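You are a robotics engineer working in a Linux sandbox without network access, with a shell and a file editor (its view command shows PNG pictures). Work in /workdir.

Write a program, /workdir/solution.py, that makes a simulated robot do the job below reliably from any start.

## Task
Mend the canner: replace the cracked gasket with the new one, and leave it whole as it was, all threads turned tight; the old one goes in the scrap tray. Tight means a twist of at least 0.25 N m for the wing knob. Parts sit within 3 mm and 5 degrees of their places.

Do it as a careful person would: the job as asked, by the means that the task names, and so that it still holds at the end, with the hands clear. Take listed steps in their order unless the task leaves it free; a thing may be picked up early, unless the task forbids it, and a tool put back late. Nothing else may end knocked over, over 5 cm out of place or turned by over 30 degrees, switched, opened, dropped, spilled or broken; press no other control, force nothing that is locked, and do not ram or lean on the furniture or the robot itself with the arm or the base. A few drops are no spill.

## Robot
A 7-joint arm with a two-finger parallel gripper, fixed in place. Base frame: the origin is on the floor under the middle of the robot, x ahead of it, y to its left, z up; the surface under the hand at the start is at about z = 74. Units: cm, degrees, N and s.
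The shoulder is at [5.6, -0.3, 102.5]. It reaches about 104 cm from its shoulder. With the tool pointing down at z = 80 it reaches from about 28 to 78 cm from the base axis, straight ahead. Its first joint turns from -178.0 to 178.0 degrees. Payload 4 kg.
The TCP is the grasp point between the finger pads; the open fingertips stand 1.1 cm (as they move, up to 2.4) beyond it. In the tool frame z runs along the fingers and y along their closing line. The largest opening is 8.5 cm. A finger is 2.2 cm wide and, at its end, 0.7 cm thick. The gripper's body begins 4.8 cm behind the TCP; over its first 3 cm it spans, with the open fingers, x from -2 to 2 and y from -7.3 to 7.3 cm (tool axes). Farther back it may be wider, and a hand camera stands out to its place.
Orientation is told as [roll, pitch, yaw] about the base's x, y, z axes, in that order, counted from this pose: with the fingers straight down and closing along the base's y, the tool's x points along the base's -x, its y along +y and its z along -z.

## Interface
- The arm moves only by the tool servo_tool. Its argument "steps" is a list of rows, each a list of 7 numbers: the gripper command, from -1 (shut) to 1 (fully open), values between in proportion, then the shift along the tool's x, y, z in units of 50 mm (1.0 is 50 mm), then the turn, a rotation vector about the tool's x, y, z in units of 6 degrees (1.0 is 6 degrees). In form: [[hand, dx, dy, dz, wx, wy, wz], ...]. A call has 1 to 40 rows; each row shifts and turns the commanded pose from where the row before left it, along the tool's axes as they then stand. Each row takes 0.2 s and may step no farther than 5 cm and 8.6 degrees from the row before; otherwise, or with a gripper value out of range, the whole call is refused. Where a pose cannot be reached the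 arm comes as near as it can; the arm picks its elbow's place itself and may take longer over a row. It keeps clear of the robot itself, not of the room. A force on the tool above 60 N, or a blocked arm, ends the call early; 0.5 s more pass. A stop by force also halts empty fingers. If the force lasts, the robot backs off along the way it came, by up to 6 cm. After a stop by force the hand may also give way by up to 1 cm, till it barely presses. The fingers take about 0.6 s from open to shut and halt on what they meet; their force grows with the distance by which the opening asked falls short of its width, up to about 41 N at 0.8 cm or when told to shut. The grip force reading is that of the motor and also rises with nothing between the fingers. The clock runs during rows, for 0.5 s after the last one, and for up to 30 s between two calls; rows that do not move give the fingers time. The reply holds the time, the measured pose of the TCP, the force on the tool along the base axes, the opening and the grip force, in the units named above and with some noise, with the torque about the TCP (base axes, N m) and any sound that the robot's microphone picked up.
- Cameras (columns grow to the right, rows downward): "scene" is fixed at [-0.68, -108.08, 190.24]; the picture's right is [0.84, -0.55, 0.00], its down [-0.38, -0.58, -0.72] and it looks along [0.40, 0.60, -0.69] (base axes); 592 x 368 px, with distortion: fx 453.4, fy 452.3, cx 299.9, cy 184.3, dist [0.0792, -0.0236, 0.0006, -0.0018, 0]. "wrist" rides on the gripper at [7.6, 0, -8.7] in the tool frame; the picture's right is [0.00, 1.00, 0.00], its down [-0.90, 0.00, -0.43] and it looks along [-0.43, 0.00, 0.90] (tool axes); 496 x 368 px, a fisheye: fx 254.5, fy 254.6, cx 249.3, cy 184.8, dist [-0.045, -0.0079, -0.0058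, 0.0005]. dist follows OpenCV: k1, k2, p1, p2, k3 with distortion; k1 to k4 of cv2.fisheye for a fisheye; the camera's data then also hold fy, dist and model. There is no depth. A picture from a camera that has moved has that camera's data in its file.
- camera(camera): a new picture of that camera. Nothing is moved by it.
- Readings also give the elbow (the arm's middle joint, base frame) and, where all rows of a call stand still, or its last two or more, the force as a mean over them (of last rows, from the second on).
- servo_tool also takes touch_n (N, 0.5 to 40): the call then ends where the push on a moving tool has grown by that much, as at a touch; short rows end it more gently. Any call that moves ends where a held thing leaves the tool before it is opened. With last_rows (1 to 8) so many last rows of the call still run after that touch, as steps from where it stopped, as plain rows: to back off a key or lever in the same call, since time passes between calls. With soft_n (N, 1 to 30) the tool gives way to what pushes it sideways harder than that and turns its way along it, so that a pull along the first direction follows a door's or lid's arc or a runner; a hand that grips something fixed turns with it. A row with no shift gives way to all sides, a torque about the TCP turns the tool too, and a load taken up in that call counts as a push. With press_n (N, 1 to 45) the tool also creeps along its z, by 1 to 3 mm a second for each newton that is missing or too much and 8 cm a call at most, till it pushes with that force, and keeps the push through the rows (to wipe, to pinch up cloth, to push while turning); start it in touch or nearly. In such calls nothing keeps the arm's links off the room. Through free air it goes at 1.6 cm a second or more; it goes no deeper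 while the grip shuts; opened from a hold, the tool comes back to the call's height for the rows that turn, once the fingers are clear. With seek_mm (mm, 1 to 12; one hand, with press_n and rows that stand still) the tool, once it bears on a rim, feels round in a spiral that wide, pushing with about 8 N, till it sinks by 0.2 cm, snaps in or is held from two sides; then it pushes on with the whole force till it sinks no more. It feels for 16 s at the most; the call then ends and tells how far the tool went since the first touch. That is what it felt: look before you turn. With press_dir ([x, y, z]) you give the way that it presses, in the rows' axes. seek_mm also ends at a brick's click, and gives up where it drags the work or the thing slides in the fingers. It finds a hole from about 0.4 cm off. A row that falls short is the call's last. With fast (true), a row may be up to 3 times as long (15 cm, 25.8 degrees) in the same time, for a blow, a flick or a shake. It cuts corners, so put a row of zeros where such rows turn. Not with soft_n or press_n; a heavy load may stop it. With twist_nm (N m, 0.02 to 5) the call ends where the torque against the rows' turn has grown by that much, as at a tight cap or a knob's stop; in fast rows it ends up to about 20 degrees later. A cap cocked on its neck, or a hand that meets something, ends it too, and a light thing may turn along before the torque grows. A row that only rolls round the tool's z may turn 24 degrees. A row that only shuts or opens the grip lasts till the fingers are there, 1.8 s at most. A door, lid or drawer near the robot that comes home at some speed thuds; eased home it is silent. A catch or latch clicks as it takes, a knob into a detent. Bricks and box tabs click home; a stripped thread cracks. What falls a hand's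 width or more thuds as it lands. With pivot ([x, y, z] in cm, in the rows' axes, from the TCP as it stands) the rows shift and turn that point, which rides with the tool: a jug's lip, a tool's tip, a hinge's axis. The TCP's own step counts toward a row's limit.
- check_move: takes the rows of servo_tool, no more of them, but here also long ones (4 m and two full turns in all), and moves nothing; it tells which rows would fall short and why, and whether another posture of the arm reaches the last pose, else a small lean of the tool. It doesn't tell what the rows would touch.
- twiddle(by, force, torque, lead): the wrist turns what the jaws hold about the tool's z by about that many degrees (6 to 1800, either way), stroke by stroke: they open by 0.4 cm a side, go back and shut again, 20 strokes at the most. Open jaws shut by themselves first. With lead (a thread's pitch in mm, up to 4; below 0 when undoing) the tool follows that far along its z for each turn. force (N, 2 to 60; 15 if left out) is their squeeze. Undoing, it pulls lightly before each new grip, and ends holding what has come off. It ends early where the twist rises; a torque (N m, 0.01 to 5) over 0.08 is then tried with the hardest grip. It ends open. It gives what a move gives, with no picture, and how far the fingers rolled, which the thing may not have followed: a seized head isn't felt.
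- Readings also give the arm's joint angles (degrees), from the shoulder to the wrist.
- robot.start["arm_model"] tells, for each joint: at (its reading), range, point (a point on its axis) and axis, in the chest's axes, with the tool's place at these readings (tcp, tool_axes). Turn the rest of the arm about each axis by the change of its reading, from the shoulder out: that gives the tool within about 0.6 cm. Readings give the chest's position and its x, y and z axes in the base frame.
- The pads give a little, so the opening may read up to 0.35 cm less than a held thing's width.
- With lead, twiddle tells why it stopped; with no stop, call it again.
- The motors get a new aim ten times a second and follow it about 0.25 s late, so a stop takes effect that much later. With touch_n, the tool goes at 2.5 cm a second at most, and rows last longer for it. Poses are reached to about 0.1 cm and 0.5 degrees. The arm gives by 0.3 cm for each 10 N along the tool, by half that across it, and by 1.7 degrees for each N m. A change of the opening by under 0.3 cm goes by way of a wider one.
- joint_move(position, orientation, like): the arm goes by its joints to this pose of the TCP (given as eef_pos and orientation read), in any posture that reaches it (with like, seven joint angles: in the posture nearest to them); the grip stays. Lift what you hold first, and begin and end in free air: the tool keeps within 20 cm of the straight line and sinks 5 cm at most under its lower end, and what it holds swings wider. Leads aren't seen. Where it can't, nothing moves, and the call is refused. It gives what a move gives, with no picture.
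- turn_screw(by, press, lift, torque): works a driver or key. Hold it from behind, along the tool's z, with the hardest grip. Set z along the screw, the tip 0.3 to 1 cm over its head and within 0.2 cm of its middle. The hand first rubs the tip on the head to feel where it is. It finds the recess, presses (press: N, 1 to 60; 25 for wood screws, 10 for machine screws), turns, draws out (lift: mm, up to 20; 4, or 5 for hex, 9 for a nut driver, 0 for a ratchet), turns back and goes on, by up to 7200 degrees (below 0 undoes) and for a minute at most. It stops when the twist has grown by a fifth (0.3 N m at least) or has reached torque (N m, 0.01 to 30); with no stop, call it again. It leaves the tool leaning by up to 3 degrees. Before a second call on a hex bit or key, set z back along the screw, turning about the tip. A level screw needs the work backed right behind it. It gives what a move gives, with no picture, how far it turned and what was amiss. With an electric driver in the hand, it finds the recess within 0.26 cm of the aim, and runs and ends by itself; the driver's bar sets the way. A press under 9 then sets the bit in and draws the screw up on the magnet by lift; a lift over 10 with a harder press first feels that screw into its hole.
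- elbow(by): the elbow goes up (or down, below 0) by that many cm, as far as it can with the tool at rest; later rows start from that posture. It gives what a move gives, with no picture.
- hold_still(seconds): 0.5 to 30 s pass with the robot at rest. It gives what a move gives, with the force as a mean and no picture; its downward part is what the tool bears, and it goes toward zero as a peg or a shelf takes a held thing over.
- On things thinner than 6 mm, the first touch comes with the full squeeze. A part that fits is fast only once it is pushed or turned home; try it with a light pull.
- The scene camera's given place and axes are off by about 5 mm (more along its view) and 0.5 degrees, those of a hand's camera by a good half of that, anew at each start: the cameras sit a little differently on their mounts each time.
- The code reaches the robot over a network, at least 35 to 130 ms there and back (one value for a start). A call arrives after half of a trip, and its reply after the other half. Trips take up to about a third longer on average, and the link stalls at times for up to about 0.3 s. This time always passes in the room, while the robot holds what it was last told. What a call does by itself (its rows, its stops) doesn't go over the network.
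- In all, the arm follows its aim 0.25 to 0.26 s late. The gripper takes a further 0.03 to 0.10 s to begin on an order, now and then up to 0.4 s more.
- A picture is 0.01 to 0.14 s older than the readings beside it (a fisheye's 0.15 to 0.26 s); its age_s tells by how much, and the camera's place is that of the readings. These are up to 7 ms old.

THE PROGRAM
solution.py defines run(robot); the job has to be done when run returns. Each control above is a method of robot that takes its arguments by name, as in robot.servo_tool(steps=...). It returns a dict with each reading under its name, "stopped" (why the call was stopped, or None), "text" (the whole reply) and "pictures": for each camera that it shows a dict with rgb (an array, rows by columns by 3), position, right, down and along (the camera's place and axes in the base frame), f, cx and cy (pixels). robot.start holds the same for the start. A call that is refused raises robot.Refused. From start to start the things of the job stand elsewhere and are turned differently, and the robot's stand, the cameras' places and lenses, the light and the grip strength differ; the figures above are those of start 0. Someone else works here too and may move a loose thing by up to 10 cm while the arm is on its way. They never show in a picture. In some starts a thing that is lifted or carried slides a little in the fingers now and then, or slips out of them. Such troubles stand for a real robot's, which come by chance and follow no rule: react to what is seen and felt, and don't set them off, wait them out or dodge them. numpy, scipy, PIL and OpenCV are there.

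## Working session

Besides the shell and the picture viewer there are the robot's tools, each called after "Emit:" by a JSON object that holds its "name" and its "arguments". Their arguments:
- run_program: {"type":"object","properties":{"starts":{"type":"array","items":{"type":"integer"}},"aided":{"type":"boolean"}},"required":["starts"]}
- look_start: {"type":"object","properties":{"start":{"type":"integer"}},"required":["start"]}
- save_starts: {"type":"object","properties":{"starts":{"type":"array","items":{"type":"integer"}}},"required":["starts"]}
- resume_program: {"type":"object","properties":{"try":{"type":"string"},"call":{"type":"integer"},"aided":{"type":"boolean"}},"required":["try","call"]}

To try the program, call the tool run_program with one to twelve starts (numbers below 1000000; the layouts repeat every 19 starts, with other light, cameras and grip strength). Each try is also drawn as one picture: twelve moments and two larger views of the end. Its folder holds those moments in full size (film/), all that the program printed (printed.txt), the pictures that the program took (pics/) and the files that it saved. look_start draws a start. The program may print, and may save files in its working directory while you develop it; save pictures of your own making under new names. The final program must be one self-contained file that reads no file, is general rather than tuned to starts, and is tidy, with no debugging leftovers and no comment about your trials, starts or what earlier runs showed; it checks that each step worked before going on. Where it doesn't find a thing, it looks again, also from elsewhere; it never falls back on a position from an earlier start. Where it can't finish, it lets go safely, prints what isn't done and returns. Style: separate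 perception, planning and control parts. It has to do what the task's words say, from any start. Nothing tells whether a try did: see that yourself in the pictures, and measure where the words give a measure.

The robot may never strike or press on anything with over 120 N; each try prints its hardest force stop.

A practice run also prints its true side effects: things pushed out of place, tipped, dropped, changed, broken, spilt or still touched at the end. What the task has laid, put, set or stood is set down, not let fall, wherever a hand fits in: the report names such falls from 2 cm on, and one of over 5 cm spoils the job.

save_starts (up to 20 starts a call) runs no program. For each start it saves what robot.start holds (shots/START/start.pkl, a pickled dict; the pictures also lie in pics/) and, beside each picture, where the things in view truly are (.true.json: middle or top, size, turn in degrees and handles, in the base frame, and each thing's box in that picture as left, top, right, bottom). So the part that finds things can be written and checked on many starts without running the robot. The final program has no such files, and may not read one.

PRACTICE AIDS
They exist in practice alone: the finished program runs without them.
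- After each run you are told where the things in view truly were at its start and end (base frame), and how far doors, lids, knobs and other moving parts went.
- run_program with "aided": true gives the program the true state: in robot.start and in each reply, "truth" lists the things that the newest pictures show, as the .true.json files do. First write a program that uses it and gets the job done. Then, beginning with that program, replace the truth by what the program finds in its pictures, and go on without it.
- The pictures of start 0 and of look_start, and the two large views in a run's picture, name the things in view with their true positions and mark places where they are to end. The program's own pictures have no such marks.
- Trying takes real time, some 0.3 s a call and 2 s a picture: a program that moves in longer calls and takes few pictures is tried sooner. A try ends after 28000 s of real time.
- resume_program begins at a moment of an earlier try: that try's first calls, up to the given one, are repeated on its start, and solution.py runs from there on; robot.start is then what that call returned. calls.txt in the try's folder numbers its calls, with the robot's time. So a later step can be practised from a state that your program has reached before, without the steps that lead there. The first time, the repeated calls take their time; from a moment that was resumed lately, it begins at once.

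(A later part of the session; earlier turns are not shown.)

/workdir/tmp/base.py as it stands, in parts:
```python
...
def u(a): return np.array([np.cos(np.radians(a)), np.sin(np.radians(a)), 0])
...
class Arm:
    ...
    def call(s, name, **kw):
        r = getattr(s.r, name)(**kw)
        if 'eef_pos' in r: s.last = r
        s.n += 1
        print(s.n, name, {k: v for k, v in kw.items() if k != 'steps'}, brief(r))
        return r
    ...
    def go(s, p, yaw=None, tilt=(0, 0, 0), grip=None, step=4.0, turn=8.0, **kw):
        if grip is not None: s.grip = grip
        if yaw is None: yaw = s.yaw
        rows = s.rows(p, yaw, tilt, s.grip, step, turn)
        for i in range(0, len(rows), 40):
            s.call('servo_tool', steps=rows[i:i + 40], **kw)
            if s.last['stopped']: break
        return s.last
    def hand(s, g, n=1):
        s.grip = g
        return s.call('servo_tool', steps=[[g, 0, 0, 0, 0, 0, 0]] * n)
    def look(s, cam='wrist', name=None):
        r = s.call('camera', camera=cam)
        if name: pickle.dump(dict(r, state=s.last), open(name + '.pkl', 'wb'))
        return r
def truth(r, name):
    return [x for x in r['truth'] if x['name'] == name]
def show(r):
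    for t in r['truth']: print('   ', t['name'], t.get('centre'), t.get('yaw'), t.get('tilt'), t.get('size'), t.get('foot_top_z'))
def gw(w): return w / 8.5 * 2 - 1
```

View /workdir/tmp/a.png

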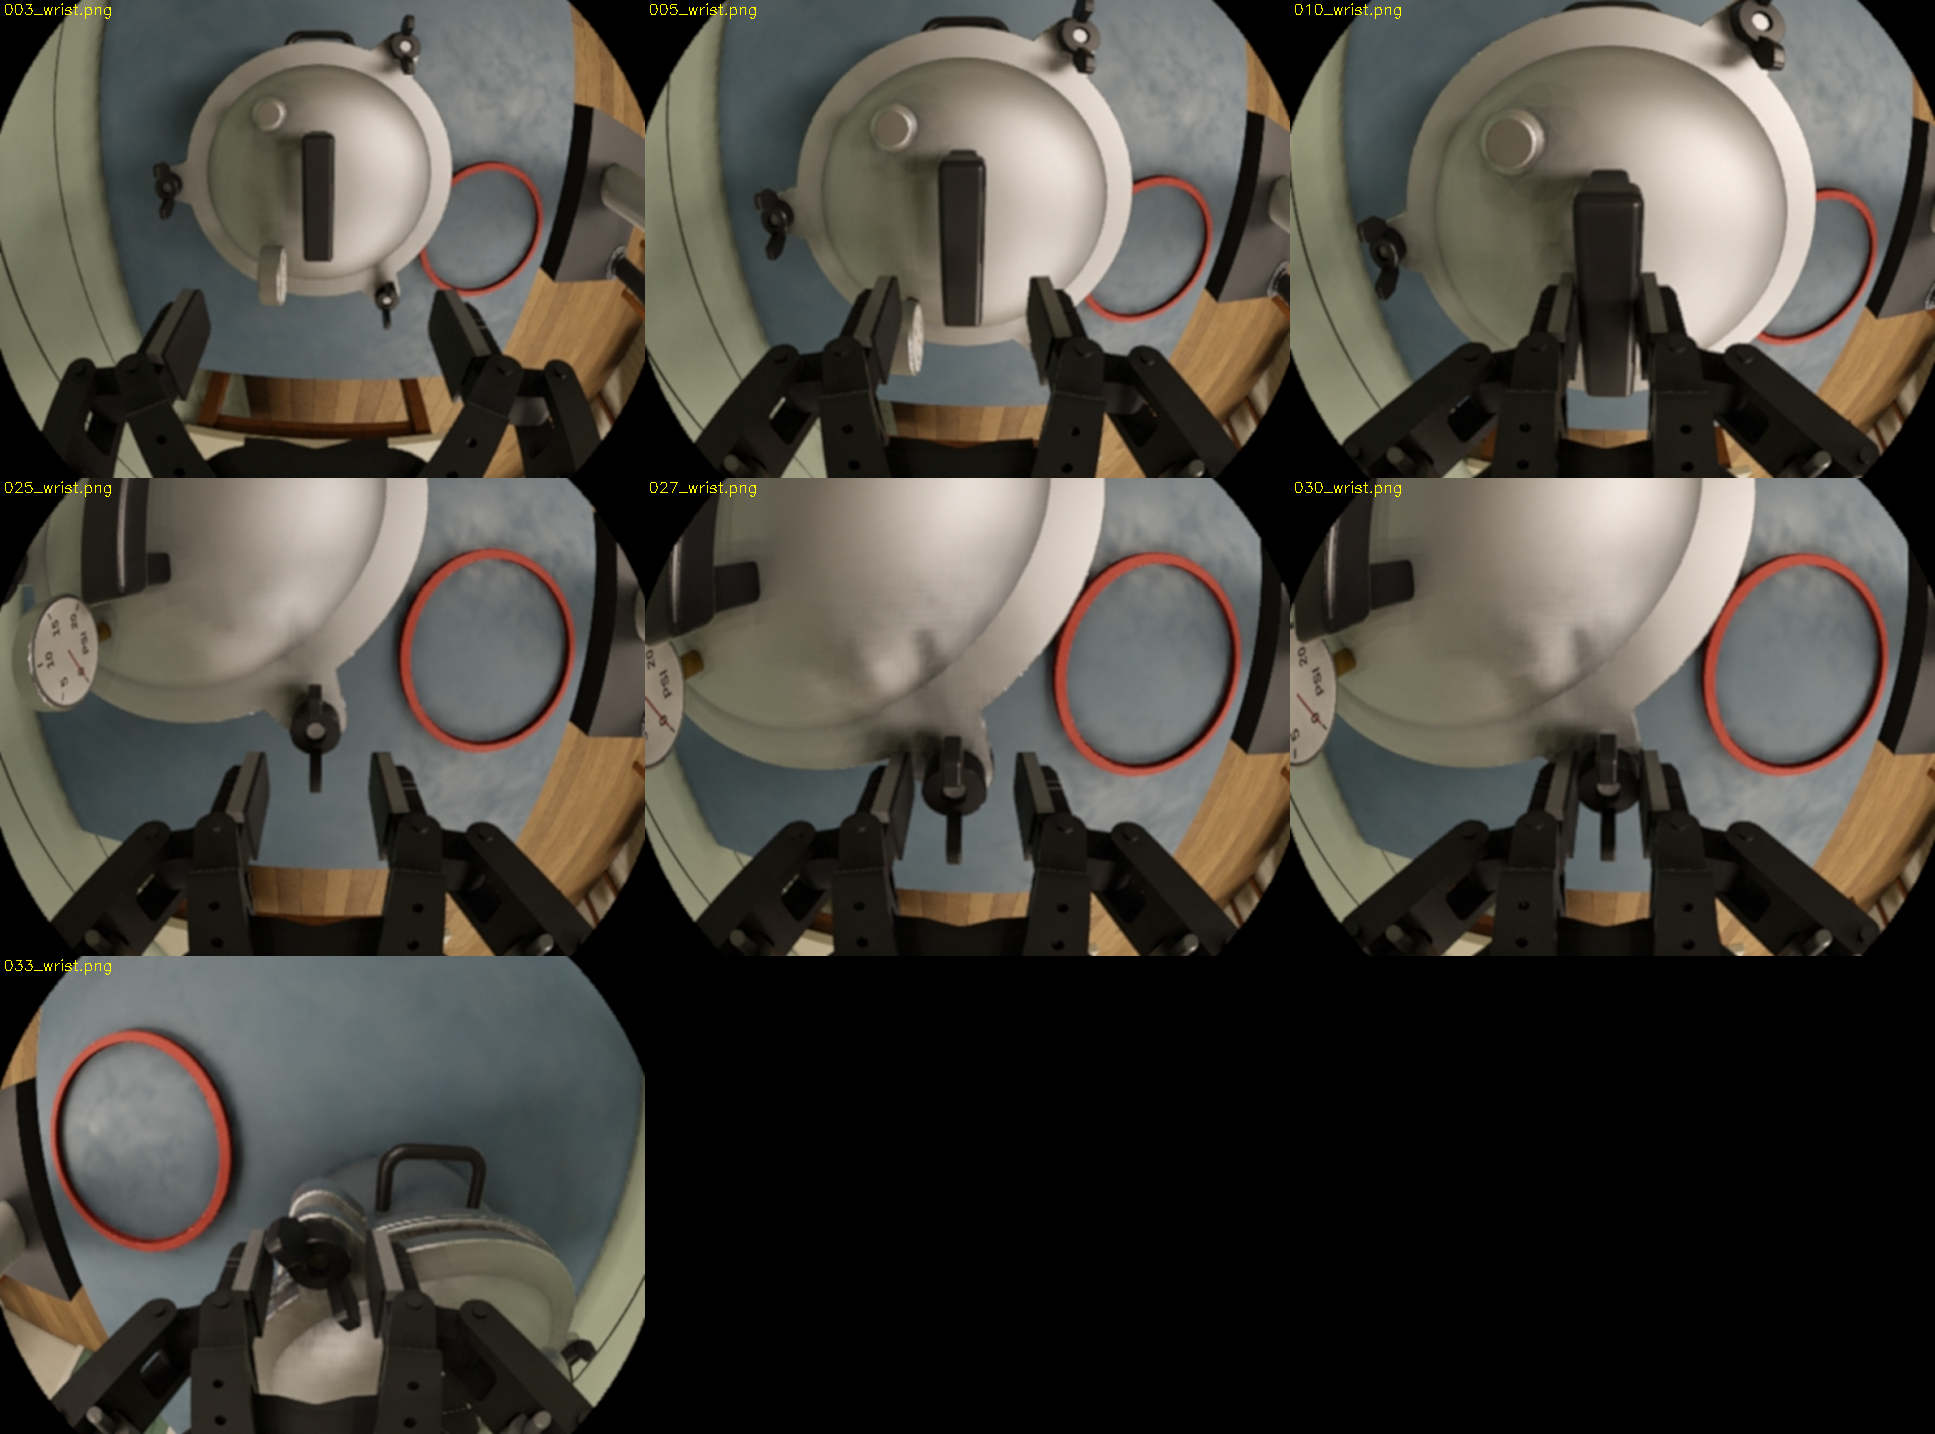

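```bash
cd /workdir; cat tmp/base.py > solution.py; cat >> solution.py <<'E'
def run(robot):
    a = Arm(robot)
    c = np.array(truth(robot.start, 'cracked gasket')[0]['centre']); yaw = truth(robot.start, 'canner pot')[0]['yaw']
    y = yaw % 180
    c[2] = 0
    a.go(c + 104 * Z - 8 * u(0), y)
    a.look(name='h1')
    a.go(c + 100 * Z - 1 * u(0), y, grip=gw(5))
    a.go(c + 98 * Z, y)
    a.look(name='h2')
    a.go(c + 95.8 * Z, y, touch_n=5)
    a.call('hold_still', seconds=1)
    a.hand(-1)
    a.go(c + 96.2 * Z, y)
    for i in range(1, 10):
        a.go(c + 96.2 * Z - 0.5 * i * u(0), y)
        t = truth(a.last, 'cracked gasket')[0]; print(t)
    show(a.look('scene'))
    a.go(c + 96.2 * Z - 10 * u(0), y, step=0.5)
    show(a.look('scene'))
    a.hand(gw(5))
    a.go(a.p + 8 * Z, y)
    show(a.look('scene'))
E
```

```text
(no output)
```

Emit:
{"name": "run_program", "arguments": {"starts": [0], "aided": true}}

```text
start 0: the program ran to its end; ended at 25 s after 24 calls; force stops 0; side effects: none; picture: runs/004_start0/film.png
truly, at the start (base frame, cm): canner pot middle [75.1, -3.7, 82.3], turned -66.0 degrees; gasket middle [41.5, 3.2, 74.6], turned -163.0 degrees; canner lid middle [75.1, -3.7, 92.9], turned -66.0 degrees; wing knob middle [85.9, 1.2, 91.0], turned -66.0 degrees; wing knob middle [62.8, 3.5, 91.0], turned -66.0 degrees; wing knob middle [72.4, -17.7, 91.0], turned -66.0 degrees; cracked gasket middle [73.7, -4.3, 88.1], turned -66.0 degrees; canner scrap top [42.6, -47.9, 74.4], turned -90.0 degrees
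truly, at the end (base frame, cm): canner pot middle [65.1, -4.2, 82.3], turned -66.0 degrees; gasket middle [41.5, 3.2, 74.6], turned -163.0 degrees; canner lid middle [65.1, -4.1, 92.9], turned -66.0 degrees; wing knob middle [76.0, 0.7, 91.0], turned -66.0 degrees; wing knob middle [52.9, 3.1, 91.0], turned -66.0 degrees; wing knob middle [62.3, -18.1, 91.0], turned -66.0 degrees; cracked gasket middle [63.8, -4.8, 88.1], turned -66.0 degrees; canner scrap top [42.6, -47.9, 74.4], turned -90.0 degrees
, -3.8, 82.3] -66.0 0 [28.8, 26.6, 16.6] [74.0, 90.6]
    gasket [41.5, 3.2, 74.6] -163.0 0 [22.6, 22.6, 1.2] [74.0, 75.2]
    canner lid [70.5, -3.7, 93.0] -66.0 0 [26.2, 26.7, 8.5] [88.7, 97.2]
    wing knob [81.5, 1.1, 91.0] -66.0 0 [5.0, 2.4, 2.8] [89.6, 92.4]
    wing knob [58.4, 3.5, 91.0] -66.0 0 [5.0, 2.4, 2.8] [89.6, 92.4]
    wing knob [67.9, -17.7, 91.0] -66.0 0 [5.0, 2.4, 2.8] [89.6, 92.4]
    cracked gasket [69.3, -4.4, 88.1] -66.0 0 [22.6, 22.6, 1.2] [87.5, 88.7]
    canner scrap None -90.0 None [26.2, 26.2] None
20 servo_tool {} clock=22.6 eef_pos=[63.56, -4.55, 95.83] orientation=[0.4, -0.5, 113.9] wrist_force=[2.2, -0.3, -22.2] ft_torque=[0.0, -0.33, 0.02] opening=2.2 finger_force=40.6 joint angles=[-17.2, 43.6, -26.9, 62.3, 18.2, 78.5, -73.0] stops so far=1
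21 camera {'camera': 'scene'} taken=
    canner pot [65.1, -4.2, 82.3] -66.0 0 [28.8, 26.6, 16.6] [74.0, 90.6]
    gasket [41.5, 3.2, 74.6] -163.0 0 [22.6, 22.6, 1.2] [74.0, 75.2]
    canner lid [65.0, -4.1, 93.0] -66.0 0 [26.2, 26.7, 8.5] [88.7, 97.2]
    wing knob [76.0, 0.7, 91.0] -66.0 0 [5.0, 2.4, 2.8] [89.6, 92.4]
    wing knob [52.9, 3.1, 91.0] -66.0 0 [5.0, 2.4, 2.8] [89.6, 92.4]
    wing knob [62.3, -18.1, 91.0] -66.0 0 [5.0, 2.4, 2.8] [89.6, 92.4]
    cracked gasket [63.8, -4.8, 88.1] -66.0 0 [22.6, 22.6, 1.2] [87.5, 88.7]
    canner scrap None -90.0 None [26.2, 26.2] None
22 servo_tool {} clock=24.5 eef_pos=[63.61, -4.52, 95.85] orientation=[0.1, -0.4, 114.0] wrist_force=[0.2, 0.1, 0.9] mean force=[-0.38, 0.07, -0.51] ft_torque=[0.01, -0.01, 0.01] opening=5.03 finger_force=0.1 joint angles=[-17.1, 43.4, -26.6, 62.5, 18.0, 78.1, -72.8] stops so far=1
23 servo_tool {} clock=25.4 eef_pos=[63.83, -4.6, 105.61] orientation=[-0.3, 0.0, 114.0] wrist_force=[0.1, -0.6, 0.3] ft_torque=[0.01, -0.01, 0.0] opening=5.03 finger_force=0.2 joint angles=[-14.6, 41.2, -25.5, 47.8, 16.4, 93.5, -70.1] stops so far=1
24 camera {'camera': 'scene'} taken=
    canner pot [65.1, -4.2, 82.3] -66.0 0 [28.8, 26.6, 16.6] [74.0, 90.6]
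    gasket [41.5, 3.2, 74.6] -163.0 0 [22.6, 22.6, 1.2] [74.0, 75.2]
    canner lid [65.1, -4.1, 92.9] -66.0 0 [26.2, 26.7, 8.5] [88.7, 97.2]
    wing knob [76.0, 0.7, 91.0] -66.0 0 [5.0, 2.4, 2.8] [89.6, 92.4]
    wing knob [52.9, 3.1, 91.0] -66.0 0 [5.0, 2.4, 2.8] [89.6, 92.4]
    wing knob [62.3, -18.1, 91.0] -66.0 0 [5.0, 2.4, 2.8] [89.6, 92.4]
    cracked gasket [63.8, -4.8, 88.1] -66.0 0 [22.6, 22.6, 1.2] [87.5, 88.7]
    canner scrap None -90.0 None [26.2, 26.2] None
```

```bash
cd /workdir; cut -c1-330 runs/004_start0/printed.txt | grep -v -e knob -e scrap -e '  gasket' | head -60
```

```text
1 servo_tool {} clock=4.3 eef_pos=[65.62, -4.12, 104.06] orientation=[0.0, 0.0, 113.8] wrist_force=[0.7, 0.3, 0.8] ft_torque=[-0.05, 0.0, 0.02] opening=8.54 finger_force=0.0 joint angles=[-13.1, 44.6, -25.7, 44.2, 17.7, 94.0, -70.8]
2 camera {'camera': 'wrist'} taken=
3 servo_tool {} clock=5.7 eef_pos=[72.63, -4.67, 99.92] orientation=[0.0, -0.1, 114.3] wrist_force=[0.2, 0.3, 0.8] ft_torque=[-0.02, -0.01, 0.0] opening=5.02 finger_force=0.0 joint angles=[-7.3, 60.1, -22.3, 18.3, 19.7, 102.8, -65.5]
4 servo_tool {} clock=6.6 eef_pos=[73.72, -4.26, 98.06] orientation=[-0.2, 0.0, 113.8] wrist_force=[-0.4, 0.7, 0.3] ft_torque=[-0.01, 0.02, 0.0] opening=5.02 finger_force=0.2 joint angles=[-6.4, 62.7, -21.8, 15.9, 19.7, 102.3, -65.8]
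5 camera {'camera': 'wrist'} taken=
6 servo_tool {'touch_n': 5} clock=8.9 eef_pos=[73.65, -4.08, 95.71] orientation=[0.1, 0.2, 114.1] wrist_force=[0.0, 0.6, -0.3] ft_torque=[0.0, 0.0, -0.02] opening=5.02 finger_force=0.1 joint angles=[-7.3, 61.6, -21.8, 23.0, 19.5, 96.9, -67.1]
7 hold_still {'seconds': 1} clock=10.4 eef_pos=[73.66, -4.09, 95.72] orientation=[0.1, 0.2, 114.0] wrist_force=[0.7, 0.4, 0.0] mean force=[0.22, 0.17, -0.18] ft_torque=[0.01, -0.01, 0.0] opening=5.02 finger_force=0.0 joint angles=[-7.3, 61.6, -21.8, 23.0, 19.5, 96.9, -67.1]
8 servo_tool {} clock=11.6 eef_pos=[73.6, -4.12, 95.72] orientation=[0.2, 0.2, 114.1] wrist_force=[-0.8, -0.4, 0.7] mean force=[-0.89, -0.31, 0.26] ft_torque=[-0.01, 0.07, 0.07] opening=2.2 finger_force=41.0 joint angles=[-7.3, 61.6, -21.8, 22.9, 19.5, 97.0, -67.0]
9 servo_tool {} clock=12.3 eef_pos=[73.76, -4.16, 95.72] orientation=[0.2, -0.1, 114.2] wrist_force=[-5.7, 0.9, -6.0] ft_torque=[-0.22, -0.08, -0.12] opening=2.2 finger_force=40.8 joint angles=[-7.1, 62.2, -21.8, 21.5, 19.4, 97.8, -66.6]
10 servo_tool {} clock=13.1 eef_pos=[73.47, -4.27, 95.73] orientation=[0.0, -0.2, 113.9] wrist_force=[4.8, 2.0, -9.8] ft_torque=[0.14, 0.21, -0.05] opening=2.2 finger_force=40.3 joint angles=[-7.8, 61.0, -22.0, 24.2, 19.1, 96.3, -67.1]
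{'name': 'cracked gasket', 'centre': [73.6, -4.4, 88.1], 'size': [22.6, 22.6, 1.2], 'yaw': -66.0, 'tilt': 0, 'foot_top_z': [87.5, 88.7]}
11 servo_tool {} clock=13.8 eef_pos=[72.78, -4.4, 95.74] orientation=[0.2, -0.1, 113.8] wrist_force=[5.2, 1.7, -16.1] ft_torque=[-0.1, -0.44, 0.05] opening=2.2 finger_force=40.2 joint angles=[-9.3, 59.5, -25.6, 28.3, 21.9, 94.6, -68.8]
{'name': 'cracked gasket', 'centre': [72.9, -4.6, 88.1], 'size': [22.6, 22.6, 1.2], 'yaw': -66.0, 'tilt': 0, 'foot_top_z': [87.5, 88.7]}
12 servo_tool {} clock=14.7 eef_pos=[72.13, -4.34, 95.75] orientation=[0.2, -0.2, 113.9] wrist_force=[3.9, -1.0, -14.7] ft_torque=[0.12, 0.12, -0.04] opening=2.2 finger_force=40.8 joint angles=[-10.1, 58.1, -25.9, 31.6, 21.6, 93.1, -69.3]
{'name': 'cracked gasket', 'centre': [72.3, -4.6, 88.1], 'size': [22.6, 22.6, 1.2], 'yaw': -66.0, 'tilt': 0, 'foot_top_z': [87.5, 88.7]}
13 servo_tool {} clock=15.4 eef_pos=[71.73, -4.29, 95.78] orientation=[0.3, -0.5, 114.3] wrist_force=[3.2, 0.8, -15.3] ft_torque=[-0.03, -0.45, 0.11] opening=2.2 finger_force=41.0 joint angles=[-10.4, 57.4, -26.1, 33.2, 21.5, 92.5, -69.2]
{'name': 'cracked gasket', 'centre': [71.9, -4.5, 88.1], 'size': [22.6, 22.6, 1.2], 'yaw': -66.0, 'tilt': 0, 'foot_top_z': [87.5, 88.7]}
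14 servo_tool {} clock=16.2 eef_pos=[71.09, -4.28, 95.78] orientation=[0.3, -0.1, 113.8] wrist_force=[2.4, 0.9, -15.1] ft_torque=[0.14, -0.28, -0.13] opening=2.2 finger_force=41.2 joint angles=[-11.0, 55.9, -26.1, 36.7, 21.3, 90.7, -70.5]
{'name': 'cracked gasket', 'centre': [71.3, -4.5, 88.1], 'size': [22.6, 22.6, 1.2], 'yaw': -66.0, 'tilt': 0, 'foot_top_z': [87.5, 88.7]}
15 servo_tool {} stopped=stopped in row 1: the arm was blocked; the commanded pose is now the measured one clock=17.5 eef_pos=[70.68, -4.39, 95.77] orientation=[0.1, 0.0, 114.4] wrist_force=[0.5, -1.4, 0.1] ft_torque=[0.06, -0.02, 0.0] opening=2.2 finger_force=40.2 joint angles=[-11.4, 54.9, -25.8, 38.9, 20.9, 89.3, -70.0] stops
{'name': 'cracked gasket', 'centre': [70.9, -4.5, 88.1], 'size': [22.6, 22.6, 1.2], 'yaw': -66.0, 'tilt': 0, 'foot_top_z': [87.5, 88.7]}
16 servo_tool {} clock=18.2 eef_pos=[70.31, -4.3, 95.77] orientation=[0.0, 0.1, 113.7] wrist_force=[6.0, -0.7, -4.4] ft_torque=[-0.21, -0.33, 0.03] opening=2.2 finger_force=40.8 joint angles=[-11.7, 53.9, -25.7, 40.9, 20.6, 88.2, -71.0] stops so far=1
{'name': 'cracked gasket', 'centre': [70.5, -4.5, 88.1], 'size': [22.6, 22.6, 1.2], 'yaw': -66.0, 'tilt': 0, 'foot_top_z': [87.5, 88.7]}
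17 servo_tool {} clock=19.0 eef_pos=[69.71, -4.17, 95.79] orientation=[0.1, 0.0, 114.4] wrist_force=[4.4, 0.2, -10.0] ft_torque=[-0.17, -0.29, 0.08] opening=2.2 finger_force=40.5 joint angles=[-12.2, 52.9, -25.9, 43.1, 20.5, 87.3, -70.9] stops so far=1
{'name': 'cracked gasket', 'centre': [69.9, -4.4, 88.1], 'size': [22.6, 22.6, 1.2], 'yaw': -66.0, 'tilt': 0, 'foot_top_z': [87.5, 88.7]}
18 servo_tool {} clock=19.7 eef_pos=[69.06, -4.17, 95.77] orientation=[0.2, -0.1, 114.0] wrist_force=[2.6, 1.2, -13.5] ft_torque=[-0.04, -0.09, 0.01] opening=2.2 finger_force=40.9 joint angles=[-12.7, 51.9, -26.0, 45.3, 20.2, 86.4, -71.5] stops so far=1
{'name': 'cracked gasket', 'centre': [69.3, -4.4, 88.1], 'size': [22.6, 22.6, 1.2], 'yaw': -66.0, 'tilt': 0, 'foot_top_z': [87.5, 88.7]}
19 camera {'camera': 'scene'} taken=
    canner pot [70.6, -3.8, 82.3] -66.0 0 [28.8, 26.6, 16.6] [74.0, 90.6]
    canner lid [70.5, -3.7, 93.0] -66.0 0 [26.2, 26.7, 8.5] [88.7, 97.2]
    cracked gasket [69.3, -4.4, 88.1] -66.0 0 [22.6, 22.6, 1.2] [87.5, 88.7]
20 servo_tool {} clock=22.6 eef_pos=[63.56, -4.55, 95.83] orientation=[0.4, -0.5, 113.9] wrist_force=[2.2, -0.3, -22.2] ft_torque=[0.0, -0.33, 0.02] opening=2.2 finger_force=40.6 joint angles=[-17.2, 43.6, -26.9, 62.3, 18.2, 78.5, -73.0] stops so far=1
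21 camera {'camera': 'scene'} taken=
    canner pot [65.1, -4.2, 82.3] -66.0 0 [28.8, 26.6, 16.6] [74.0, 90.6]
    canner lid [65.0, -4.1, 93.0] -66.0 0 [26.2, 26.7, 8.5] [88.7, 97.2]
    cracked gasket [63.8, -4.8, 88.1] -66.0 0 [22.6, 22.6, 1.2] [87.5, 88.7]
22 servo_tool {} clock=24.5 eef_pos=[63.61, -4.52, 95.85] orientation=[0.1, -0.4, 114.0] wrist_force=[0.2, 0.1, 0.9] mean force=[-0.38, 0.07, -0.51] ft_torque=[0.01, -0.01, 0.01] opening=5.03 finger_force=0.1 joint angles=[-17.1, 43.4, -26.6, 62.5, 18.0, 78.1, -72.8] stops so far=1
23 servo_tool {} clock=25.4 eef_pos=[63.83, -4.6, 105.61] orientation=[-0.3, 0.0, 114.0] wrist_force=[0.1, -0.6, 0.3] ft_torque=[0.01, -0.01, 0.0] opening=5.03 finger_force=0.2 joint angles=[-14.6, 41.2, -25.5, 47.8, 16.4, 93.5, -70.1] stops so far=1
24 camera {'camera': 'scene'} taken=
    canner pot [65.1, -4.2, 82.3] -66.0 0 [28.8, 26.6, 16.6] [74.0, 90.6]
    canner lid [65.1, -4.1, 92.9] -66.0 0 [26.2, 26.7, 8.5] [88.7, 97.2]
    cracked gasket [63.8, -4.8, 88.1] -66.0 0 [22.6, 22.6, 1.2] [87.5, 88.7]
```

```bash
cd /workdir; cat tmp/base.py > solution.py; cat >> solution.py <<'E'
def near(r, p):
    return min(truth(r, 'wing knob'), key=lambda t: np.linalg.norm(np.array(t['centre'])[:2] - p[:2]))
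def run(robot):
    a = Arm(robot); a.last = robot.hold_still(seconds=0.5); a.grip = gw(5)
    r = robot.start
    k = near(r, np.array([50, 3])); kp = np.array(k['centre']); kp[2] = 0
    y = k['yaw'] % 180
    a.go(kp + 104 * Z, y)
    z = 92.3
    for i in range(8):
        a.go(kp + 96 * Z, y, grip=gw(3.6))
        if i in (0, 2, 4): a.look(name=f'k{i}')
        a.go(kp + z * Z, y, touch_n=5)
        a.hand(-1)
        a.go(kp + (z + 0.1) * Z, y + 180, twist_nm=1.0)
        print(near(a.last, kp))
        a.call('hold_still', seconds=0.5)
        p = a.p
        a.call('servo_tool', steps=[[-1, 0, 0, -0.03, 0, 0, 0]] + [[-1, 0, 0, 0, 0, 0, 0]] * 4)
        print(near(a.last, kp))
        if a.last['mean force'][2] > -2:
            a.go(a.p + 0.5 * Z, step=0.2, touch_n=5)
            print(near(a.last, kp))
            if not a.last['stopped']:
                a.go(a.p + 3 * Z, step=0.5)
                a.look(name='held')
                show(a.last)
                break
        a.hand(gw(3.6))
        z = near(a.last, kp)['centre'][2] + 1.3
        a.go(kp + 96 * Z)
E
```

```text
(no output)
```

Emit:
{"name": "resume_program", "arguments": {"try": "004_start0", "call": 24, "aided": true}}

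```text
start 0: the program ran to its end; ended at 174 s after 75 calls; force stops 0; side effects: none; picture: runs/005_start0/film.png
truly, at the start (base frame, cm): canner pot middle [75.1, -3.7, 82.3], turned -66.0 degrees; gasket middle [41.5, 3.2, 74.6], turned -163.0 degrees; canner lid middle [75.1, -3.7, 92.9], turned -66.0 degrees; wing knob middle [85.9, 1.2, 91.0], turned -66.0 degrees; wing knob middle [62.8, 3.5, 91.0], turned -66.0 degrees; wing knob middle [72.4, -17.7, 91.0], turned -66.0 degrees; cracked gasket middle [73.7, -4.3, 88.1], turned -66.0 degrees; canner scrap top [42.6, -47.9, 74.4], turned -90.0 degrees
truly, at the end (base frame, cm): canner pot middle [65.1, -4.1, 82.3], turned -66.0 degrees; gasket middle [41.5, 3.2, 74.6], turned -163.0 degrees; canner lid middle [65.1, -4.0, 92.9], turned -66.0 degrees; wing knob middle [76.0, 0.7, 91.0], turned -66.0 degrees; wing knob middle [52.9, 3.2, 91.6], turned -90.0 degrees; wing knob middle [62.3, -18.0, 91.0], turned -66.0 degrees; cracked gasket middle [63.7, -4.7, 88.1], turned -66.0 degrees; canner scrap top [42.6, -47.9, 74.4], turned -90.0 degrees
 mean force=[-0.51, -0.16, 0.24] ft_torque=[-0.05, 0.0, 0.03] opening=2.26 finger_force=40.9 joint angles=[-15.6, 31.5, -29.8, 91.6, 17.1, 61.4, -84.5] stops so far=1
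69 servo_tool {'twist_nm': 1.0} clock=168.1 eef_pos=[52.89, 3.12, 92.88] orientation=[0.0, 0.0, -66.2] wrist_force=[-3.4, 0.8, 2.9] ft_torque=[-0.04, -0.01, -0.01] opening=2.26 finger_force=41.3 joint angles=[-35.0, 50.3, -74.8, 90.4, 49.3, 78.1, 68.3] stops so far=1
{'name': 'wing knob', 'centre': [52.9, 3.2, 91.6], 'size': [5.0, 2.4, 2.8], 'yaw': -90.0, 'tilt': 0, 'foot_top_z': [90.2, 93.0]}
70 hold_still {'seconds': 0.5} clock=169.2 eef_pos=[52.89, 3.12, 92.87] orientation=[-0.2, 0.1, -66.2] wrist_force=[-3.0, 0.8, 2.9] mean force=[-3.06, 1.47, 2.24] ft_torque=[-0.08, 0.06, -0.05] opening=2.26 finger_force=40.8 joint angles=[-35.0, 50.4, -74.8, 90.3, 49.3, 78.3, 68.4] stops so far=1
71 servo_tool {} clock=170.7 eef_pos=[52.9, 3.12, 92.87] orientation=[-0.2, 0.1, -66.2] wrist_force=[-2.6, 1.6, 0.0] mean force=[-2.69, 1.47, 0.61] ft_torque=[-0.03, 0.1, -0.03] opening=2.26 finger_force=40.4 joint angles=[-34.9, 50.4, -74.8, 90.2, 49.2, 78.4, 68.5] stops so far=1
{'name': 'wing knob', 'centre': [52.9, 3.2, 91.6], 'size': [5.0, 2.4, 2.8], 'yaw': -90.0, 'tilt': 0, 'foot_top_z': [90.2, 93.0]}
72 servo_tool {'touch_n': 5} stopped=stopped in row 3: the force on the tool changed by as much as was asked; the commanded pose now lies on the row's line, as far along as the tool got clock=171.8 eef_pos=[52.89, 3.12, 92.87] orientation=[-0.2, 0.0, -66.4] wrist_force=[-0.6, 0.3, -1.0] ft_torque=[0.01, 0.08, 0.06] opening=2.26 finger_force=40.9 joint angles=[-34.9, 50.3, -74.7, 90.3, 49.2, 78.2, 68.3] stops so far=1 stopped in row 3=the force on the tool changed by as much as was asked; the commanded pose now lies on the row's line, as far along as the tool got
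{'name': 'wing knob', 'centre': [52.9, 3.2, 91.6], 'size': [5.0, 2.4, 2.8], 'yaw': -90.0, 'tilt': 0, 'foot_top_z': [90.2, 93.0]}
73 servo_tool {} clock=172.8 eef_pos=[52.89, 3.12, 92.88] orientation=[-0.2, 0.0, -66.4] wrist_force=[0.3, -0.5, 1.3] mean force=[0.01, -0.38, 0.19] ft_torque=[0.03, 0.0, 0.0] opening=3.62 finger_force=0.1 joint angles=[-34.9, 50.2, -74.7, 90.3, 49.2, 78.2, 68.3] stops so far=1
74 servo_tool {} clock=173.6 eef_pos=[52.8, 3.31, 96.08] orientation=[0.1, -0.4, -66.4] wrist_force=[-0.8, 0.3, -0.8] ft_torque=[0.01, -0.01, 0.0] opening=3.62 finger_force=0.1 joint angles=[-35.0, 47.6, -76.0, 87.7, 46.8, 81.3, 69.8] stops so far=1
```

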